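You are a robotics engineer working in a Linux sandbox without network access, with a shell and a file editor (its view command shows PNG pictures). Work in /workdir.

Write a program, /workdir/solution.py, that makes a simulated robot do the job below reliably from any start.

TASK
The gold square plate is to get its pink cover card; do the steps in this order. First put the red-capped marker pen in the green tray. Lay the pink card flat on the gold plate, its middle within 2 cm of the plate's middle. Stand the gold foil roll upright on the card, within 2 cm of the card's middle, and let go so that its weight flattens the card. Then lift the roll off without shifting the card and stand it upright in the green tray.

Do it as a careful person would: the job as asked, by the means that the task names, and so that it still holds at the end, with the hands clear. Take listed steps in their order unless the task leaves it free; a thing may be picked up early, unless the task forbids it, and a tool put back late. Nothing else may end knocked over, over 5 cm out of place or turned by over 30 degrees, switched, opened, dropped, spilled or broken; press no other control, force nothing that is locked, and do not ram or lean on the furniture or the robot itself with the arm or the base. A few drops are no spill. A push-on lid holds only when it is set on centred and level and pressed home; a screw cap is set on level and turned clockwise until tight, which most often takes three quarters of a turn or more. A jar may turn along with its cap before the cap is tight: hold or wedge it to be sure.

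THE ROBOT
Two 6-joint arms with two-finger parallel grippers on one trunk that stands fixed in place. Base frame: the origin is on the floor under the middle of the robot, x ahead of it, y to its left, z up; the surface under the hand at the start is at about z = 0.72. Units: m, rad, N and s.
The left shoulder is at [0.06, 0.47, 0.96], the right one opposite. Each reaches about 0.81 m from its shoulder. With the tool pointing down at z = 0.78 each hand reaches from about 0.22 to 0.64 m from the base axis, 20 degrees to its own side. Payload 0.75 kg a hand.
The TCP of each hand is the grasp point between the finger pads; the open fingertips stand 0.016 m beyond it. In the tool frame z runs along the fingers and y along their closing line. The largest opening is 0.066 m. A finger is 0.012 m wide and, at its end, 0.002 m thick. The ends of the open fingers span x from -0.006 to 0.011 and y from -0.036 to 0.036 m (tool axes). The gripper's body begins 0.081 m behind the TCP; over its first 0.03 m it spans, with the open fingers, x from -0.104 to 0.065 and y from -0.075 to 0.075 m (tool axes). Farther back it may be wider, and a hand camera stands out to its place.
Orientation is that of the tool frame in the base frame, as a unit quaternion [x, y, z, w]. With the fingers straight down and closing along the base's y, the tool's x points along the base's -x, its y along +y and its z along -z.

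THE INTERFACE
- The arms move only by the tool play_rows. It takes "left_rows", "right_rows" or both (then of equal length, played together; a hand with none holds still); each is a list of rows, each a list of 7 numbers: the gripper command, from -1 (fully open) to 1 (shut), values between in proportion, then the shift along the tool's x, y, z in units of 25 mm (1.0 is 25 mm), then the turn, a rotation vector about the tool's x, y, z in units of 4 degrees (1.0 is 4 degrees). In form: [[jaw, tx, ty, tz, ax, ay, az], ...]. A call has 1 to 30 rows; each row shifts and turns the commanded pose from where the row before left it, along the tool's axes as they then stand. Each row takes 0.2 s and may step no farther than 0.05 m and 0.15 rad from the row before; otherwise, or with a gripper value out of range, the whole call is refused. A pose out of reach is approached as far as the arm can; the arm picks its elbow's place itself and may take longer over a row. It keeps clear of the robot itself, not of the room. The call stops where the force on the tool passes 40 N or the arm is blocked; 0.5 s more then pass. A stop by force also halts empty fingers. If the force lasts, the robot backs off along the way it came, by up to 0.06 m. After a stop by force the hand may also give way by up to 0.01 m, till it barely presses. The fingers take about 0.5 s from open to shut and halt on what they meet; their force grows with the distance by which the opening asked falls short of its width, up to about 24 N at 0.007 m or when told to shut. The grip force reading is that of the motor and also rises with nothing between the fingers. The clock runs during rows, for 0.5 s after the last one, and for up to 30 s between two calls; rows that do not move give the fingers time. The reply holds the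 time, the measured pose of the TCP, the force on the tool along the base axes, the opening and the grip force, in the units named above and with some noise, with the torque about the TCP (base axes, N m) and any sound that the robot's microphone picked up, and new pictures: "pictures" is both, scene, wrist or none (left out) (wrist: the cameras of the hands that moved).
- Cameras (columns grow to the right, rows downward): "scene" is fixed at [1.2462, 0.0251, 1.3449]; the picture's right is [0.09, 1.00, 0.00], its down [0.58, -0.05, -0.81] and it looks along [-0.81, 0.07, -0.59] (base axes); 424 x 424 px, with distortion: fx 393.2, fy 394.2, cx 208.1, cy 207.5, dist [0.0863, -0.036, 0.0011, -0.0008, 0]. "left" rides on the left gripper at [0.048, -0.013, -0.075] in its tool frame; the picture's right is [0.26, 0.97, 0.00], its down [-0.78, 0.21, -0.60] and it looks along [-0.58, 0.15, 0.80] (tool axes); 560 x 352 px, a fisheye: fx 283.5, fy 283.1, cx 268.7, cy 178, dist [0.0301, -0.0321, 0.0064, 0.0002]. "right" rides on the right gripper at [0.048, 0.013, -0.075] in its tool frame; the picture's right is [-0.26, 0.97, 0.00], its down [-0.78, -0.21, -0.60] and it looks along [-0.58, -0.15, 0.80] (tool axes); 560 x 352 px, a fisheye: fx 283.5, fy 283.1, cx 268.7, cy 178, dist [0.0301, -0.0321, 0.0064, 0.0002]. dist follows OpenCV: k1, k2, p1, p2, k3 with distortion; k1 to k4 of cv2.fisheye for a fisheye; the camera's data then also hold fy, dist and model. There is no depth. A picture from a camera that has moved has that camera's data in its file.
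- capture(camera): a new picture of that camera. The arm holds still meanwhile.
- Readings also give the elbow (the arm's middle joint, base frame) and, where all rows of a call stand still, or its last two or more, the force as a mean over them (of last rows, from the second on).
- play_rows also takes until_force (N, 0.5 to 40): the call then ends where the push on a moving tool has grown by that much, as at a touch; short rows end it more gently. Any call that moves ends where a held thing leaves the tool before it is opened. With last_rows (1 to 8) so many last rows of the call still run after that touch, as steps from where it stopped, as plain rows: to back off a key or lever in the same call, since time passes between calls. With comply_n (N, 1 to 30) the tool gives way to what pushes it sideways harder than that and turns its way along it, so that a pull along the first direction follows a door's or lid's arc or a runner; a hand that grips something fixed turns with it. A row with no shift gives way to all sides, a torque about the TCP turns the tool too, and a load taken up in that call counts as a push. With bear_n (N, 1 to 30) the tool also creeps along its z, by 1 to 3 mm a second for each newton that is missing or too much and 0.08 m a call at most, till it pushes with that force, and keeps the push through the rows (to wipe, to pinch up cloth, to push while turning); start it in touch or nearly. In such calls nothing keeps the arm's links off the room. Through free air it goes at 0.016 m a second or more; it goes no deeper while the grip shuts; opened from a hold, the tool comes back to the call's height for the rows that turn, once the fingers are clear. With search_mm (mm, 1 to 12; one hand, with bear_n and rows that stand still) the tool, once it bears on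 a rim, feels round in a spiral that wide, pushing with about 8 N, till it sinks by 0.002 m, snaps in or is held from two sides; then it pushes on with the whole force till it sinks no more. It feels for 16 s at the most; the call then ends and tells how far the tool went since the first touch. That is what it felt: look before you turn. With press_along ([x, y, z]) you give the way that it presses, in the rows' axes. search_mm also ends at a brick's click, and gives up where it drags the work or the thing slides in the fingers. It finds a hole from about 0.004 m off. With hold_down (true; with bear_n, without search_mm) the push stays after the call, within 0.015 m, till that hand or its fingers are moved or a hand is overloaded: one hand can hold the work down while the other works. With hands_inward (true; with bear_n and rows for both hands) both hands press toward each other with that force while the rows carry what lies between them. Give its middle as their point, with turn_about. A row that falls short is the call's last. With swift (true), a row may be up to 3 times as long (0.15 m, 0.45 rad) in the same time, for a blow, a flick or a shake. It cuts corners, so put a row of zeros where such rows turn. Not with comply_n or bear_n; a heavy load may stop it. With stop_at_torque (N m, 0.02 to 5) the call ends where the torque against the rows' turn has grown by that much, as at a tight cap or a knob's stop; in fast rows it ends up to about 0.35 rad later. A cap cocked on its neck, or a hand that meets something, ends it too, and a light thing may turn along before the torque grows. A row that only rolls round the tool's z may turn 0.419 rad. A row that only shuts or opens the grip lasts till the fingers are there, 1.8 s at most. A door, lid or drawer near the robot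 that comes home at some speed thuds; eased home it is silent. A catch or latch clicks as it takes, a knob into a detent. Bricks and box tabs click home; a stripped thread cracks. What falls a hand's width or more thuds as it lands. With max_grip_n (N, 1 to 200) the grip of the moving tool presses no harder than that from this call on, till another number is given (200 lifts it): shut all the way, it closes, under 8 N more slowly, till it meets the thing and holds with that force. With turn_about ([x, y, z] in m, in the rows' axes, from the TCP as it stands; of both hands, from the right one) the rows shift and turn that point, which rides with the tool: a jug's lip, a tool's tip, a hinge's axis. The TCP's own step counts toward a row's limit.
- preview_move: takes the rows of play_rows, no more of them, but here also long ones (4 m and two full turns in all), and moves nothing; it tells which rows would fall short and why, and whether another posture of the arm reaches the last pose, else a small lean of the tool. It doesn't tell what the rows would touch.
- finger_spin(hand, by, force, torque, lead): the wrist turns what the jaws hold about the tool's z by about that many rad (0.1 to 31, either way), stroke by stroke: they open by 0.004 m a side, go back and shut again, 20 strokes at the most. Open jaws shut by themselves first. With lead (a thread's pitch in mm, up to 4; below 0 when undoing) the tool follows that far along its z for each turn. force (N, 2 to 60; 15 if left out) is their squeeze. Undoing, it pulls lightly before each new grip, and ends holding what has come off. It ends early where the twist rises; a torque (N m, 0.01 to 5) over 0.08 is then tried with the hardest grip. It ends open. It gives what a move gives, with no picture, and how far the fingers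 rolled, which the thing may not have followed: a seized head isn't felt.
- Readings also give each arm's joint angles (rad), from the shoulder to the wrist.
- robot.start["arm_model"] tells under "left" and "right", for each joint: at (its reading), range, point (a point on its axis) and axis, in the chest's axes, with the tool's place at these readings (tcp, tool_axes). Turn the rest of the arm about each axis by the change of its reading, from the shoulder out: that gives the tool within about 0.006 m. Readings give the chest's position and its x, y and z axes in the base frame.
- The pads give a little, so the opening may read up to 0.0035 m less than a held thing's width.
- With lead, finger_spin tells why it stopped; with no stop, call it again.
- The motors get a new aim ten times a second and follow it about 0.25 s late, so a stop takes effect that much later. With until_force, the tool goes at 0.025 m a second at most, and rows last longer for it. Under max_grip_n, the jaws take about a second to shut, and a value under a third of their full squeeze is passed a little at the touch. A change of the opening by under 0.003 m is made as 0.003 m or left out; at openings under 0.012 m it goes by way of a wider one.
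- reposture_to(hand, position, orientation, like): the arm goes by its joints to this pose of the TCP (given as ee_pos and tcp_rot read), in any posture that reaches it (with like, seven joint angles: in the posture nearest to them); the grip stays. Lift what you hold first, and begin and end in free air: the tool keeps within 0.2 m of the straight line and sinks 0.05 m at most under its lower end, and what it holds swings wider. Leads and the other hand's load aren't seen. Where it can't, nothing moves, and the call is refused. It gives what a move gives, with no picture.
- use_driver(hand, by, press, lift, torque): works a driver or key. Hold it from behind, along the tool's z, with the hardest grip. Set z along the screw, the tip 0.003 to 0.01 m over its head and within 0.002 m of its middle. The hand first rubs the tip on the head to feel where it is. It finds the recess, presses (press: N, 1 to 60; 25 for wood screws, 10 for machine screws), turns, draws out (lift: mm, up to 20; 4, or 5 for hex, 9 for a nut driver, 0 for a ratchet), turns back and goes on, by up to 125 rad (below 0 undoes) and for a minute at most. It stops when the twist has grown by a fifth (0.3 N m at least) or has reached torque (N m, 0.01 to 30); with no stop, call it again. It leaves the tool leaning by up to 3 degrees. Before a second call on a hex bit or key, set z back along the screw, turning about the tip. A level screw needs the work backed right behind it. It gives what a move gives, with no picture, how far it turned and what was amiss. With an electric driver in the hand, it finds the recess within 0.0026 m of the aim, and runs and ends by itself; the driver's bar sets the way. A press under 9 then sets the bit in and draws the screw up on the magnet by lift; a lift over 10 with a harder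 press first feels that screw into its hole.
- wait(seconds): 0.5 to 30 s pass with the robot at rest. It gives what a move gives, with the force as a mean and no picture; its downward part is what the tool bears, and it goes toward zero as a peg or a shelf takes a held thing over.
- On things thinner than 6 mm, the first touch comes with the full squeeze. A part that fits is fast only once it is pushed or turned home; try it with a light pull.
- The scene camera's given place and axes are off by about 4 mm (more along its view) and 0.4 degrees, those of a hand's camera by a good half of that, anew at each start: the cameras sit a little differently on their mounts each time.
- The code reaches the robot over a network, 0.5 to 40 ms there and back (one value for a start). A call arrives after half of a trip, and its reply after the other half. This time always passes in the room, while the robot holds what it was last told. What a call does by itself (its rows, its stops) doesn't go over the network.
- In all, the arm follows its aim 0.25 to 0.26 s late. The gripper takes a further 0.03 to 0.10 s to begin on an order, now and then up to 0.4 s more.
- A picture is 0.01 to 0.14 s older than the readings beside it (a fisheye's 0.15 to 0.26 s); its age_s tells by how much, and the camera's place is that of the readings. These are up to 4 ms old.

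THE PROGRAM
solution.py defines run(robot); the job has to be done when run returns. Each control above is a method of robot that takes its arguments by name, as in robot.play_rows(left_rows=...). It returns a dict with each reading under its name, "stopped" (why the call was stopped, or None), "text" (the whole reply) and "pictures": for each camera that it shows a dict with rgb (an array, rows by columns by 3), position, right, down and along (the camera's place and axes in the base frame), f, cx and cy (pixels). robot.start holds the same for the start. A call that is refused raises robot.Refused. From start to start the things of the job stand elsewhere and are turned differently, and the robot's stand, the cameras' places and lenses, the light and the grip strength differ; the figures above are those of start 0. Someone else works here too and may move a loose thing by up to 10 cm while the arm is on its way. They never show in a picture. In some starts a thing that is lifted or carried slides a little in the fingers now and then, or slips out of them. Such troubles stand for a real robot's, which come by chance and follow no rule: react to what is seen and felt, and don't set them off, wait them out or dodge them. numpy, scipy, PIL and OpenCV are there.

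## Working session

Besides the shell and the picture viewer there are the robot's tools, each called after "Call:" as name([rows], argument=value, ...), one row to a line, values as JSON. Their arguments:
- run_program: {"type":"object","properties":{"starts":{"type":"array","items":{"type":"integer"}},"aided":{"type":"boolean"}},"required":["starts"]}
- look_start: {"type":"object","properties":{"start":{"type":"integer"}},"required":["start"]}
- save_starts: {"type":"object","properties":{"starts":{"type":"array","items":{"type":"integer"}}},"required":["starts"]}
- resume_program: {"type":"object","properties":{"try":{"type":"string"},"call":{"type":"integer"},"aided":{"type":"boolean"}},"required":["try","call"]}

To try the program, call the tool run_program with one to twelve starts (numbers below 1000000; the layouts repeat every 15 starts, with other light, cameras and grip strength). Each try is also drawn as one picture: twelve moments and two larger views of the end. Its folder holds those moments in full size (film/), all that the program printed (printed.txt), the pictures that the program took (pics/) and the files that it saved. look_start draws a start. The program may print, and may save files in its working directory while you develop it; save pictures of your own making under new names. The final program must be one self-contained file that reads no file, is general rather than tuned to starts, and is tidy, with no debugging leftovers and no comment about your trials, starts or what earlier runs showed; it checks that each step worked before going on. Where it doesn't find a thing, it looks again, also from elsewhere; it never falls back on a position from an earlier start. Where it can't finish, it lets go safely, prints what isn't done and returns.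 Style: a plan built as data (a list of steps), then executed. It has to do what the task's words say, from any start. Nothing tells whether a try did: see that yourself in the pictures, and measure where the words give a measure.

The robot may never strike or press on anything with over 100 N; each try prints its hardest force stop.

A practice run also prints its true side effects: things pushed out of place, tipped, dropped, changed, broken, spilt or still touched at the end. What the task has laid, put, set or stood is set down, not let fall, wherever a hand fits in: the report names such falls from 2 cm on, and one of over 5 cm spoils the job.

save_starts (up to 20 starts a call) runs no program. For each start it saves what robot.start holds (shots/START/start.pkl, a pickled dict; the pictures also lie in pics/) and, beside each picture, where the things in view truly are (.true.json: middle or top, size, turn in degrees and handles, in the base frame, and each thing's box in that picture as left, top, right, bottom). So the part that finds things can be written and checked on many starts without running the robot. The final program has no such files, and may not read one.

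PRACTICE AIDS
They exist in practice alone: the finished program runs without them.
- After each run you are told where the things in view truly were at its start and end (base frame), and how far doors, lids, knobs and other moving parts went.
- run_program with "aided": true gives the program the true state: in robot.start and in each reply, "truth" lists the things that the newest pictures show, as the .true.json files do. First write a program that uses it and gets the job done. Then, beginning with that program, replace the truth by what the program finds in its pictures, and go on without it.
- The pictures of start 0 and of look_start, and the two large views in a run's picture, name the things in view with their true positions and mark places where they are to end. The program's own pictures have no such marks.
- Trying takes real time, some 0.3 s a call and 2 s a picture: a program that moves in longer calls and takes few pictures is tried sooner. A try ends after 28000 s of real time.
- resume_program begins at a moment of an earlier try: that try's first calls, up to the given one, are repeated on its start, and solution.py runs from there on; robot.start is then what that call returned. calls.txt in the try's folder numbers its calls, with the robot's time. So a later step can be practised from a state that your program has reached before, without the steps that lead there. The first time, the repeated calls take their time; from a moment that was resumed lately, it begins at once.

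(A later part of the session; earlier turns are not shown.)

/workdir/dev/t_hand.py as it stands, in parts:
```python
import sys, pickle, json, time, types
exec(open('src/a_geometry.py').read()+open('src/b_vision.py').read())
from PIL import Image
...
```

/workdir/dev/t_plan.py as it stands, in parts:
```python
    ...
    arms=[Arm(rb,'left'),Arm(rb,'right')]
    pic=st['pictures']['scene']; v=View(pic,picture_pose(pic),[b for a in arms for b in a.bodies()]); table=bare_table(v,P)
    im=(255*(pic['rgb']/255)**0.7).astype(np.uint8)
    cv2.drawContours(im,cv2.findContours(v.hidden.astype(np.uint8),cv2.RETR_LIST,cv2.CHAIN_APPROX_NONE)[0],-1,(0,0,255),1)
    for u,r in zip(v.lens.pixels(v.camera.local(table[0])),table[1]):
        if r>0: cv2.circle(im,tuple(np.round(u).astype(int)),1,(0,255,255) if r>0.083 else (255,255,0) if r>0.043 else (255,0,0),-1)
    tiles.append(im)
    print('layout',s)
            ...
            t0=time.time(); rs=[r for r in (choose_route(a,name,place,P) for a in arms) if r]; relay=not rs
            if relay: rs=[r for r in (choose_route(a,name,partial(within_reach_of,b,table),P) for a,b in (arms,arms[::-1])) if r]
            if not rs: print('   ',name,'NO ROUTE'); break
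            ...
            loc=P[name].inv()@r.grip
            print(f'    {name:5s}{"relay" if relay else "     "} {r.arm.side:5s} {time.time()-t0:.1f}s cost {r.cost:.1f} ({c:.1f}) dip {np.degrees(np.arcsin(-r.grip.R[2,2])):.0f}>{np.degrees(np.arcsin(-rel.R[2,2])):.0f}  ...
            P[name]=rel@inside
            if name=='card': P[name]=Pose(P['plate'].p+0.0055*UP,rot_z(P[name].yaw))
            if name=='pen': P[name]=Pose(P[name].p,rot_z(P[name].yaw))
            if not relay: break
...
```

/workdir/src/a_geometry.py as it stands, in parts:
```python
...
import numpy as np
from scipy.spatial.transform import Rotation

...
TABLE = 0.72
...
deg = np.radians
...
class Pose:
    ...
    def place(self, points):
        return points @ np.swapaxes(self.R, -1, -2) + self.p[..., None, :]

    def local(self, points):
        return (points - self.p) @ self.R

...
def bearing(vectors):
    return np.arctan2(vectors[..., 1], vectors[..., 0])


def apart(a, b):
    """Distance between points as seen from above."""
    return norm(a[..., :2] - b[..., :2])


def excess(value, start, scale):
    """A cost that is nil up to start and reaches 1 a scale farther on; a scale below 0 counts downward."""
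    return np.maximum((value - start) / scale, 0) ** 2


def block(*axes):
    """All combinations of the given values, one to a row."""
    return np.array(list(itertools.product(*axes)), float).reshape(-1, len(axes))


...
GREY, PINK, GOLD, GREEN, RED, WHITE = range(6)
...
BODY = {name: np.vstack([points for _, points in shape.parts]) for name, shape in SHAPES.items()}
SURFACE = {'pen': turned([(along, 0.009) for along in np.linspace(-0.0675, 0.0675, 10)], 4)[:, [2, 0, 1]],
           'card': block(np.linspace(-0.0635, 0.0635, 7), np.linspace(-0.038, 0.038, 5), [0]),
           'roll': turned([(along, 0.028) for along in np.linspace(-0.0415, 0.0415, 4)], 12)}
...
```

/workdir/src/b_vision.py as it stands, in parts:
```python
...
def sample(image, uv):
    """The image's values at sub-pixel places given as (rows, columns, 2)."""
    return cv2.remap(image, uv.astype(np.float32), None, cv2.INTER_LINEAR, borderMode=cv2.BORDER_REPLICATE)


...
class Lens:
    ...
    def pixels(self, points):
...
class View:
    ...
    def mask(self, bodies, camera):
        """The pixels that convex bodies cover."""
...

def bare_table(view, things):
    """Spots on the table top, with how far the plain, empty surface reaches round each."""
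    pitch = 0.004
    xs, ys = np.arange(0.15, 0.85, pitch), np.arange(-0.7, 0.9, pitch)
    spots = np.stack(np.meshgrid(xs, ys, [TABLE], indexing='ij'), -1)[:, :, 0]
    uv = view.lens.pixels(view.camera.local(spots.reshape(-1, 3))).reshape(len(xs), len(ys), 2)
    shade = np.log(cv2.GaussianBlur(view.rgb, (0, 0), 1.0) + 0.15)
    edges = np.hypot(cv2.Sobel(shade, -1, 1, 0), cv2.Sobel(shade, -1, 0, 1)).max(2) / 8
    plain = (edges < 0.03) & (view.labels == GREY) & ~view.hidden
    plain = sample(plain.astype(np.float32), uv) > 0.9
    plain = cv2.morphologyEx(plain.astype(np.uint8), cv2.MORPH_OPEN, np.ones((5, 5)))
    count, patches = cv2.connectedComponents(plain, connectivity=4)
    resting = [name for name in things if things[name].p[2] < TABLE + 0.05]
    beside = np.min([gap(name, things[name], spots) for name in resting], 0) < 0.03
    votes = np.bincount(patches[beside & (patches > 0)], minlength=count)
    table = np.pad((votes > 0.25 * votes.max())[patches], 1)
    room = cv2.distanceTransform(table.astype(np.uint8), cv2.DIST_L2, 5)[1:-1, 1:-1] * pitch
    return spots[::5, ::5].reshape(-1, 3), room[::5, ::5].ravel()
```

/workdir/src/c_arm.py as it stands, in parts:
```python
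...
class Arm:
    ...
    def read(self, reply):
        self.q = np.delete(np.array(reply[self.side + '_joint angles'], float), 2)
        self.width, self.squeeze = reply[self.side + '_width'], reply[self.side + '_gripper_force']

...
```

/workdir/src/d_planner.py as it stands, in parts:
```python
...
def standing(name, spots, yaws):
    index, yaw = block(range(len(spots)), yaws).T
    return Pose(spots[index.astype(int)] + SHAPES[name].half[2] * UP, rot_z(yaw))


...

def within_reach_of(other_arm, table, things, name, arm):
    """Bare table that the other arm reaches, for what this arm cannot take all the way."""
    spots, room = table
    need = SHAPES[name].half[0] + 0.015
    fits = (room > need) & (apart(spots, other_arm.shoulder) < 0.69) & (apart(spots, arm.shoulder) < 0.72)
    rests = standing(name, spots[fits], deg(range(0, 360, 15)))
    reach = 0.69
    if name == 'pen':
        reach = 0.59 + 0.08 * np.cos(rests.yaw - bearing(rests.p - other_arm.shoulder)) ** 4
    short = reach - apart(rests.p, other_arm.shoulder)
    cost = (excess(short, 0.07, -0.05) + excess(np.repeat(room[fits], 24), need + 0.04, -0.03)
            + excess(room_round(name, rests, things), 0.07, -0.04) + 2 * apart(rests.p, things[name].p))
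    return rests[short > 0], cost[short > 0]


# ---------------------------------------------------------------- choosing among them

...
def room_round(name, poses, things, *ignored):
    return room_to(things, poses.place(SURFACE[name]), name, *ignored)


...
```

View /workdir/pics/table.png

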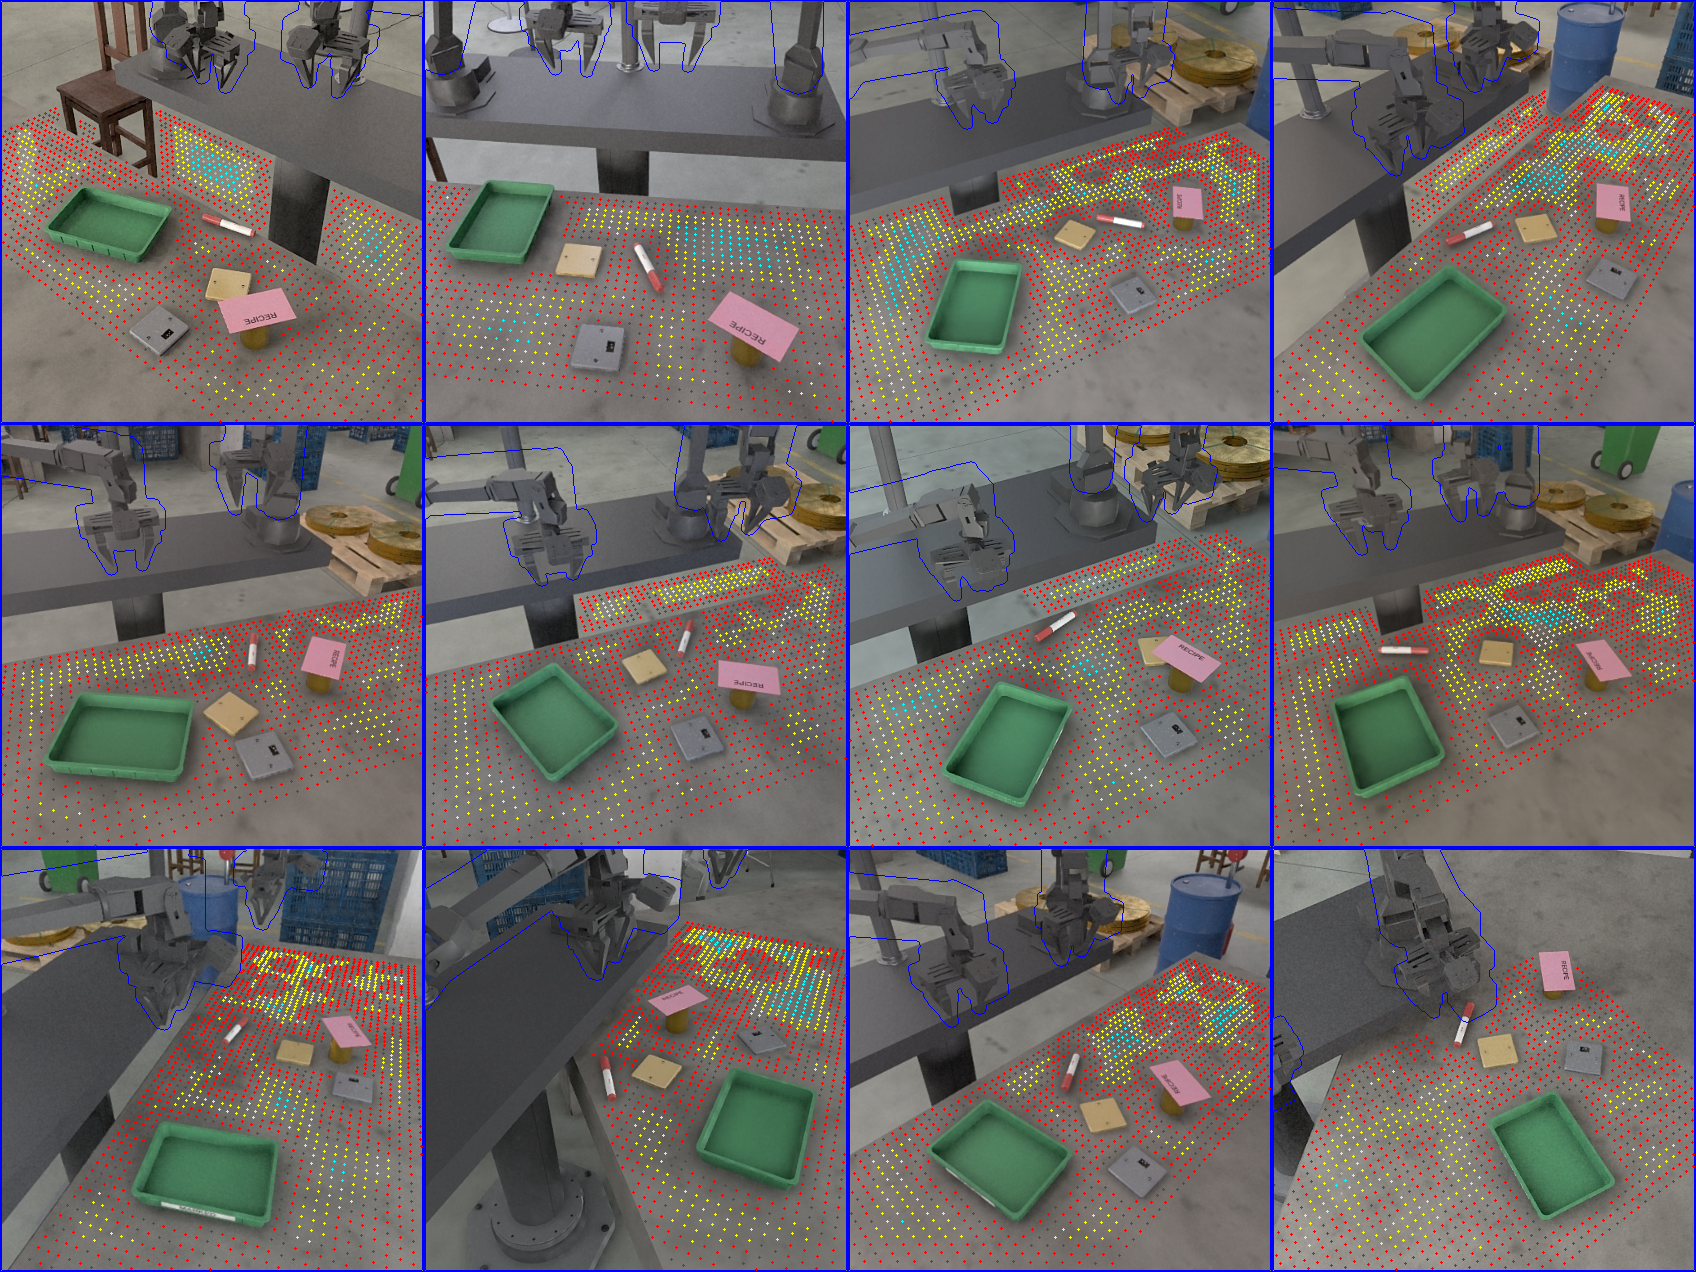

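```bash
cd /workdir && python3 - <<'EOF'
s=open('src/a_geometry.py').read()
s=s.replace("from scipy.spatial.transform import Rotation","from scipy.spatial import ConvexHull, KDTree\nfrom scipy.spatial.transform import Rotation")
open('src/a_geometry.py','w').write(s)
s=open('src/b_vision.py').read()
s=s[:s.index("def bare_table")]+'''def clutter(view):
    """The points of the table's plane that the picture does not show to be plain and empty."""
    spots = block(np.arange(0.1, 0.9, 0.005), np.arange(-0.5, 0.5, 0.005), [TABLE])
    shade = np.log(cv2.GaussianBlur(view.rgb, (0, 0), 0.8) + 0.15)
    edges = np.hypot(cv2.Sobel(shade, -1, 1, 0), cv2.Sobel(shade, -1, 0, 1)).max(2) / 8
    busy = (edges > 0.055) | (view.labels != GREY) | view.hidden
    uv = view.lens.pixels(view.camera.local(spots)).reshape(-1, 200, 2)
    return spots[sample(busy.astype(np.float32), uv).ravel() > 0.3]


'''
open('src/b_vision.py','w').write(s)
s=open('src/d_planner.py').read()
a=s.index("def within_reach_of"); b=s.index("# ---------------------------------------------------------------- choosing")
s=s[:a]+'''def within_reach_of(other_arm, footprints, busy, things, name, arm):
    """Empty table that the other arm reaches. The table is sure to be there between places where things stood."""
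    spots = block(np.arange(0.2, 0.7, 0.015), np.arange(-0.3, 0.3, 0.015), [TABLE])
    sides = ConvexHull(footprints[:, :2]).equations
    outside = (spots[:, :2] @ sides[:, :2].T + sides[:, 2]).max(1)
    fits = (outside < 0.01) & (apart(spots, other_arm.shoulder) < 0.69) & (apart(spots, arm.shoulder) < 0.72)
    yaws = deg(range(0, 360, 15))
    rests, outside = standing(name, spots[fits], yaws), np.repeat(outside[fits], len(yaws))
    reach = 0.69
    if name == 'pen':
        reach = 0.59 + 0.09 * np.cos(rests.yaw - bearing(rests.p - other_arm.shoulder)) ** 4
    spare = reach - apart(rests.p, other_arm.shoulder)
    tree = KDTree(busy[:, :2])
    room = np.minimum(tree.query(rests.place(SURFACE[name])[..., :2])[0].min(1), tree.query(rests.p[:, :2])[0] - 0.025)
    cost = (excess(spare, 0.07, -0.05) + excess(outside, -0.04, 0.035) + excess(room, 0.035, -0.02)
            + excess(room_round(name, rests, things), 0.06, -0.04) + 2 * apart(rests.p, things[name].p))
    fits = (spare > 0) & (room > 0.006)
    return rests[fits], cost[fits]


'''+s[b:]
open('src/d_planner.py','w').write(s)
s=open('dev/t_plan.py').read()
s=s.replace("table=bare_table(v,P)","busy=clutter(v); foot=np.vstack([P[n].place(BODY[n]) for n in P]); foot=foot[foot[:,2]<TABLE+0.012]")
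s=s.replace('''    for u,r in zip(v.lens.pixels(v.camera.local(table[0])),table[1]):
        if r>0: cv2.circle(im,tuple(np.round(u).astype(int)),1,(0,255,255) if r>0.083 else (255,255,0) if r>0.043 else (255,0,0),-1)
''','''    for u in v.lens.pixels(v.camera.local(busy)): cv2.circle(im,tuple(np.round(u).astype(int)),0,(255,0,0),-1)
''')
s=s.replace("partial(within_reach_of,b,table)","partial(within_reach_of,b,foot,busy)")
s=s.replace("            P[name]=rel@inside\n","            P[name]=rel@inside\n            if relay: im[v.mask([P[name].place(BODY[name])],v.camera)]=(0,255,255) if name=='pen' else (255,255,0)\n")
s=s.replace("            print(f'    {name:5s}","            if relay or hop: print(f'    {name:5s}")
open('dev/t_plan.py','w').write(s)
EOF
python3 dev/t_plan.py 0 14 | cut -c1-200
```

```text
layout 0
    roll relay left  0.6s cost 0.7 (0.5) dip 60>60 rel.head   90 [ 0. -1. 23.] [ 0.62  1.03  0.86 -0.08  0.73  0.14] [ 0.89  0.99  0.98 -0.28  0.7   0.54] [ 0.5  -0.01  0.76]
    roll       right 0.3s cost 0.7 (0.5) dip 52>52 rel.head -140 [ 1.  1. 23.] [ 0.62  1.06  0.9   0.72  0.99 -1.47] [ 0.37  1.08  0.85  0.39  0.62 -0.61] [ 0.69 -0.18  0.76]
layout 1
layout 2
    roll relay left  0.8s cost 0.6 (0.5) dip 60>60 rel.head  -18 [-1.  0. 23.] [ 0.72  0.97  0.98 -0.38  0.77  0.76] [ 0.94  1.    0.97 -0.43  0.79  0.87] [ 0.49 -0.01  0.76]
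    roll       right 0.3s cost 0.8 (0.8) dip 70>70 rel.head   50 [ 1.  1. 23.] [ 0.81  0.95  1.02  0.03  0.83 -0.07] [ 0.32  0.89  1.11  0.05  0.79 -0.12] [ 0.64 -0.27  0.76]
layout 3
    roll relay left  0.7s cost 2.4 (2.4) dip 60>60 rel.head   58 [-0. -0. 23.] [ 0.63  0.83  1.27 -0.56  0.74  1.16] [ 0.87  0.98  1.01 -0.41  0.75  0.82] [0.52 0.02 0.76]
    roll       right 0.2s cost 0.1 (0.1) dip 60>60 rel.head  135 [ 0. -0. 23.] [ 0.78  1.03  0.91  0.21  0.71 -0.39] [ 0.56  0.99  0.98  0.25  0.69 -0.47] [ 0.6  -0.1   0.76]
layout 4
    pen  relay left  0.9s cost 2.4 (2.2) dip 67>67 rel.head   -0 [-0. -0. 10.] [ 0.72  1.08  0.92 -0.44  1.04  1.42] [ 0.78  1.07  0.95  0.43  0.96 -1.27] [0.44 0.   0.73]
    pen        right 0.3s cost 0.8 (0.7) dip 78>78 rel.head  180 [-2.  0. 10.] [ 0.86  1.07  0.9   0.11  0.99 -0.5 ] [ 0.52  0.73  1.61  0.09  0.6  -0.32] [ 0.49 -0.21  0.73]
layout 5
    pen  relay left  1.1s cost 2.5 (2.5) dip 78>73 rel.head  180 [-2. -0. 10.] [ 0.5   0.78  1.51 -0.28  0.82  1.51] [ 0.93  1.07  0.92 -0.23  0.93  1.59] [0.46 0.   0.73]
    pen        right 0.3s cost 0.7 (0.5) dip 67>67 rel.head  180 [ 0.  0. 10.] [ 0.92  0.99  1.12 -0.24  0.68  0.56] [ 0.61  1.07  0.93 -0.4   0.93  1.15] [ 0.6  -0.17  0.73]
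    roll relay left  1.0s cost 1.6 (1.6) dip 70>70 rel.head -122 [-1. -1. 23.] [ 0.73  0.71  1.44 -0.28  0.71  0.75] [ 0.89  0.96  0.98 -0.15  0.87  0.41] [0.47 0.   0.76]
    roll       right 0.3s cost 0.4 (0.4) dip 70>70 rel.head  -40 [ 1. -1. 23.] [ 0.85  0.95  1.01  0.01  0.83 -0.03] [ 0.38  0.92  1.05 -0.05  0.82  0.13] [ 0.64 -0.24  0.76]
layout 6
layout 7
    pen  relay left  0.8s cost 2.2 (2.2) dip 78>73 rel.head   -0 [-6.  0.  8.] [0.55 0.9  1.27 0.02 1.18 0.09] [0.74 1.05 0.98 0.27 0.94 1.36] [0.47 0.03 0.73]
    pen        right 0.3s cost 0.8 (0.5) dip 67>67 rel.head  180 [ 0. -0. 10.] [ 0.9   1.1   0.89 -0.06  0.76  0.15] [ 0.53  1.06  0.96 -0.09  0.73  0.22] [ 0.62 -0.16  0.73]
    roll relay left  0.5s cost 1.3 (1.1) dip 52>52 rel.head   94 [ 0. -2. 23.] [ 0.67  1.06  0.85 -0.48  0.68  0.79] [ 1.    0.99  1.04 -0.75  0.91  1.48] [0.49 0.02 0.76]
    roll       right 0.3s cost 0.5 (0.3) dip 52>52 rel.head  170 [ 2. -0. 23.] [ 0.73  0.95  1.12  0.69  0.64 -1.14] [ 0.51  1.08  0.85  0.47  0.66 -0.76] [ 0.63 -0.09  0.76]
layout 8
    pen  relay left  1.6s cost 2.5 (2.5) dip 78>78 rel.head   -0 [-6. -0.  8.] [ 0.45  0.68  1.74 -0.05  0.93 -0.17] [ 0.95  1.01  1.03 -0.24  1.09 -1.56] [0.43 0.05 0.73]
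    pen        right 0.8s cost 0.5 (0.4) dip 67>67 rel.head    0 [-0.  0. 10.] [ 1.01  1.06  0.96 -0.26  0.78  0.65] [ 0.72  0.97  1.14 -0.33  0.72  0.8 ] [ 0.54 -0.1   0.73]
layout 9
layout 10
    roll relay left  1.0s cost 0.5 (0.5) dip 70>70 rel.head -134 [-1. -1. 23.] [ 0.66  0.78  1.3  -0.07  0.71  0.18] [ 0.85  0.91  1.1  -0.04  0.79  0.1 ] [0.47 0.02 0.76]
    roll       right 0.3s cost 0.2 (0.2) dip 60>60 rel.head  -10 [-1.  0. 23.] [ 0.78  0.95  1.06  0.44  0.74 -0.89] [ 0.31  1.    0.94  0.23  0.7  -0.44] [ 0.68 -0.24  0.76]
layout 11
    pen  relay left  2.1s cost 0.8 (0.8) dip 78>78 rel.head    0 [ 2.  0. 10.] [ 0.66  0.55  2.01 -0.29  0.7   2.29] [ 0.98  0.95  1.16 -0.21  1.14  2.12] [0.38 0.06 0.73]
    pen        right 0.5s cost 1.1 (0.9) dip 67>67 rel.head    0 [-0.  0. 10.] [ 1.02  0.98  1.12  0.01  0.63 -0.03] [ 0.72  0.81  1.47 -0.53  0.86  1.76] [ 0.48 -0.2   0.73]
layout 12
layout 13
    pen  relay left  0.8s cost 1.8 (1.8) dip 78>73 rel.head   -0 [ 2.  0. 10.] [ 0.7   0.8   1.47  0.11  0.68 -0.4 ] [ 0.94  1.05  0.96 -0.16  0.87  1.31] [ 0.44 -0.01  0.73]
    pen        right 0.3s cost 0.4 (0.4) dip 78>78 rel.head   -0 [-6. -0.  8.] [ 0.92  1.02  1.02 -0.16  0.95 -2.4 ] [ 0.63  1.    1.05 -0.17  0.95 -2.32] [ 0.55 -0.15  0.73]
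    roll relay left  0.7s cost 0.7 (0.5) dip 52>52 rel.head -146 [ 1.  1. 23.] [ 0.73  1.02  0.93 -0.55  0.67  0.9 ] [ 1.    0.91  1.2  -0.77  0.69  1.33] [0.47 0.   0.76]
    roll       right 0.3s cost 0.6 (0.5) dip 60>60 rel.head -125 [ 0.  0. 23.] [ 0.97  0.95  1.07 -0.51  0.81  1.09] [ 0.75  0.68  1.61 -0.71  0.79  1.7 ] [ 0.49 -0.2   0.76]
```

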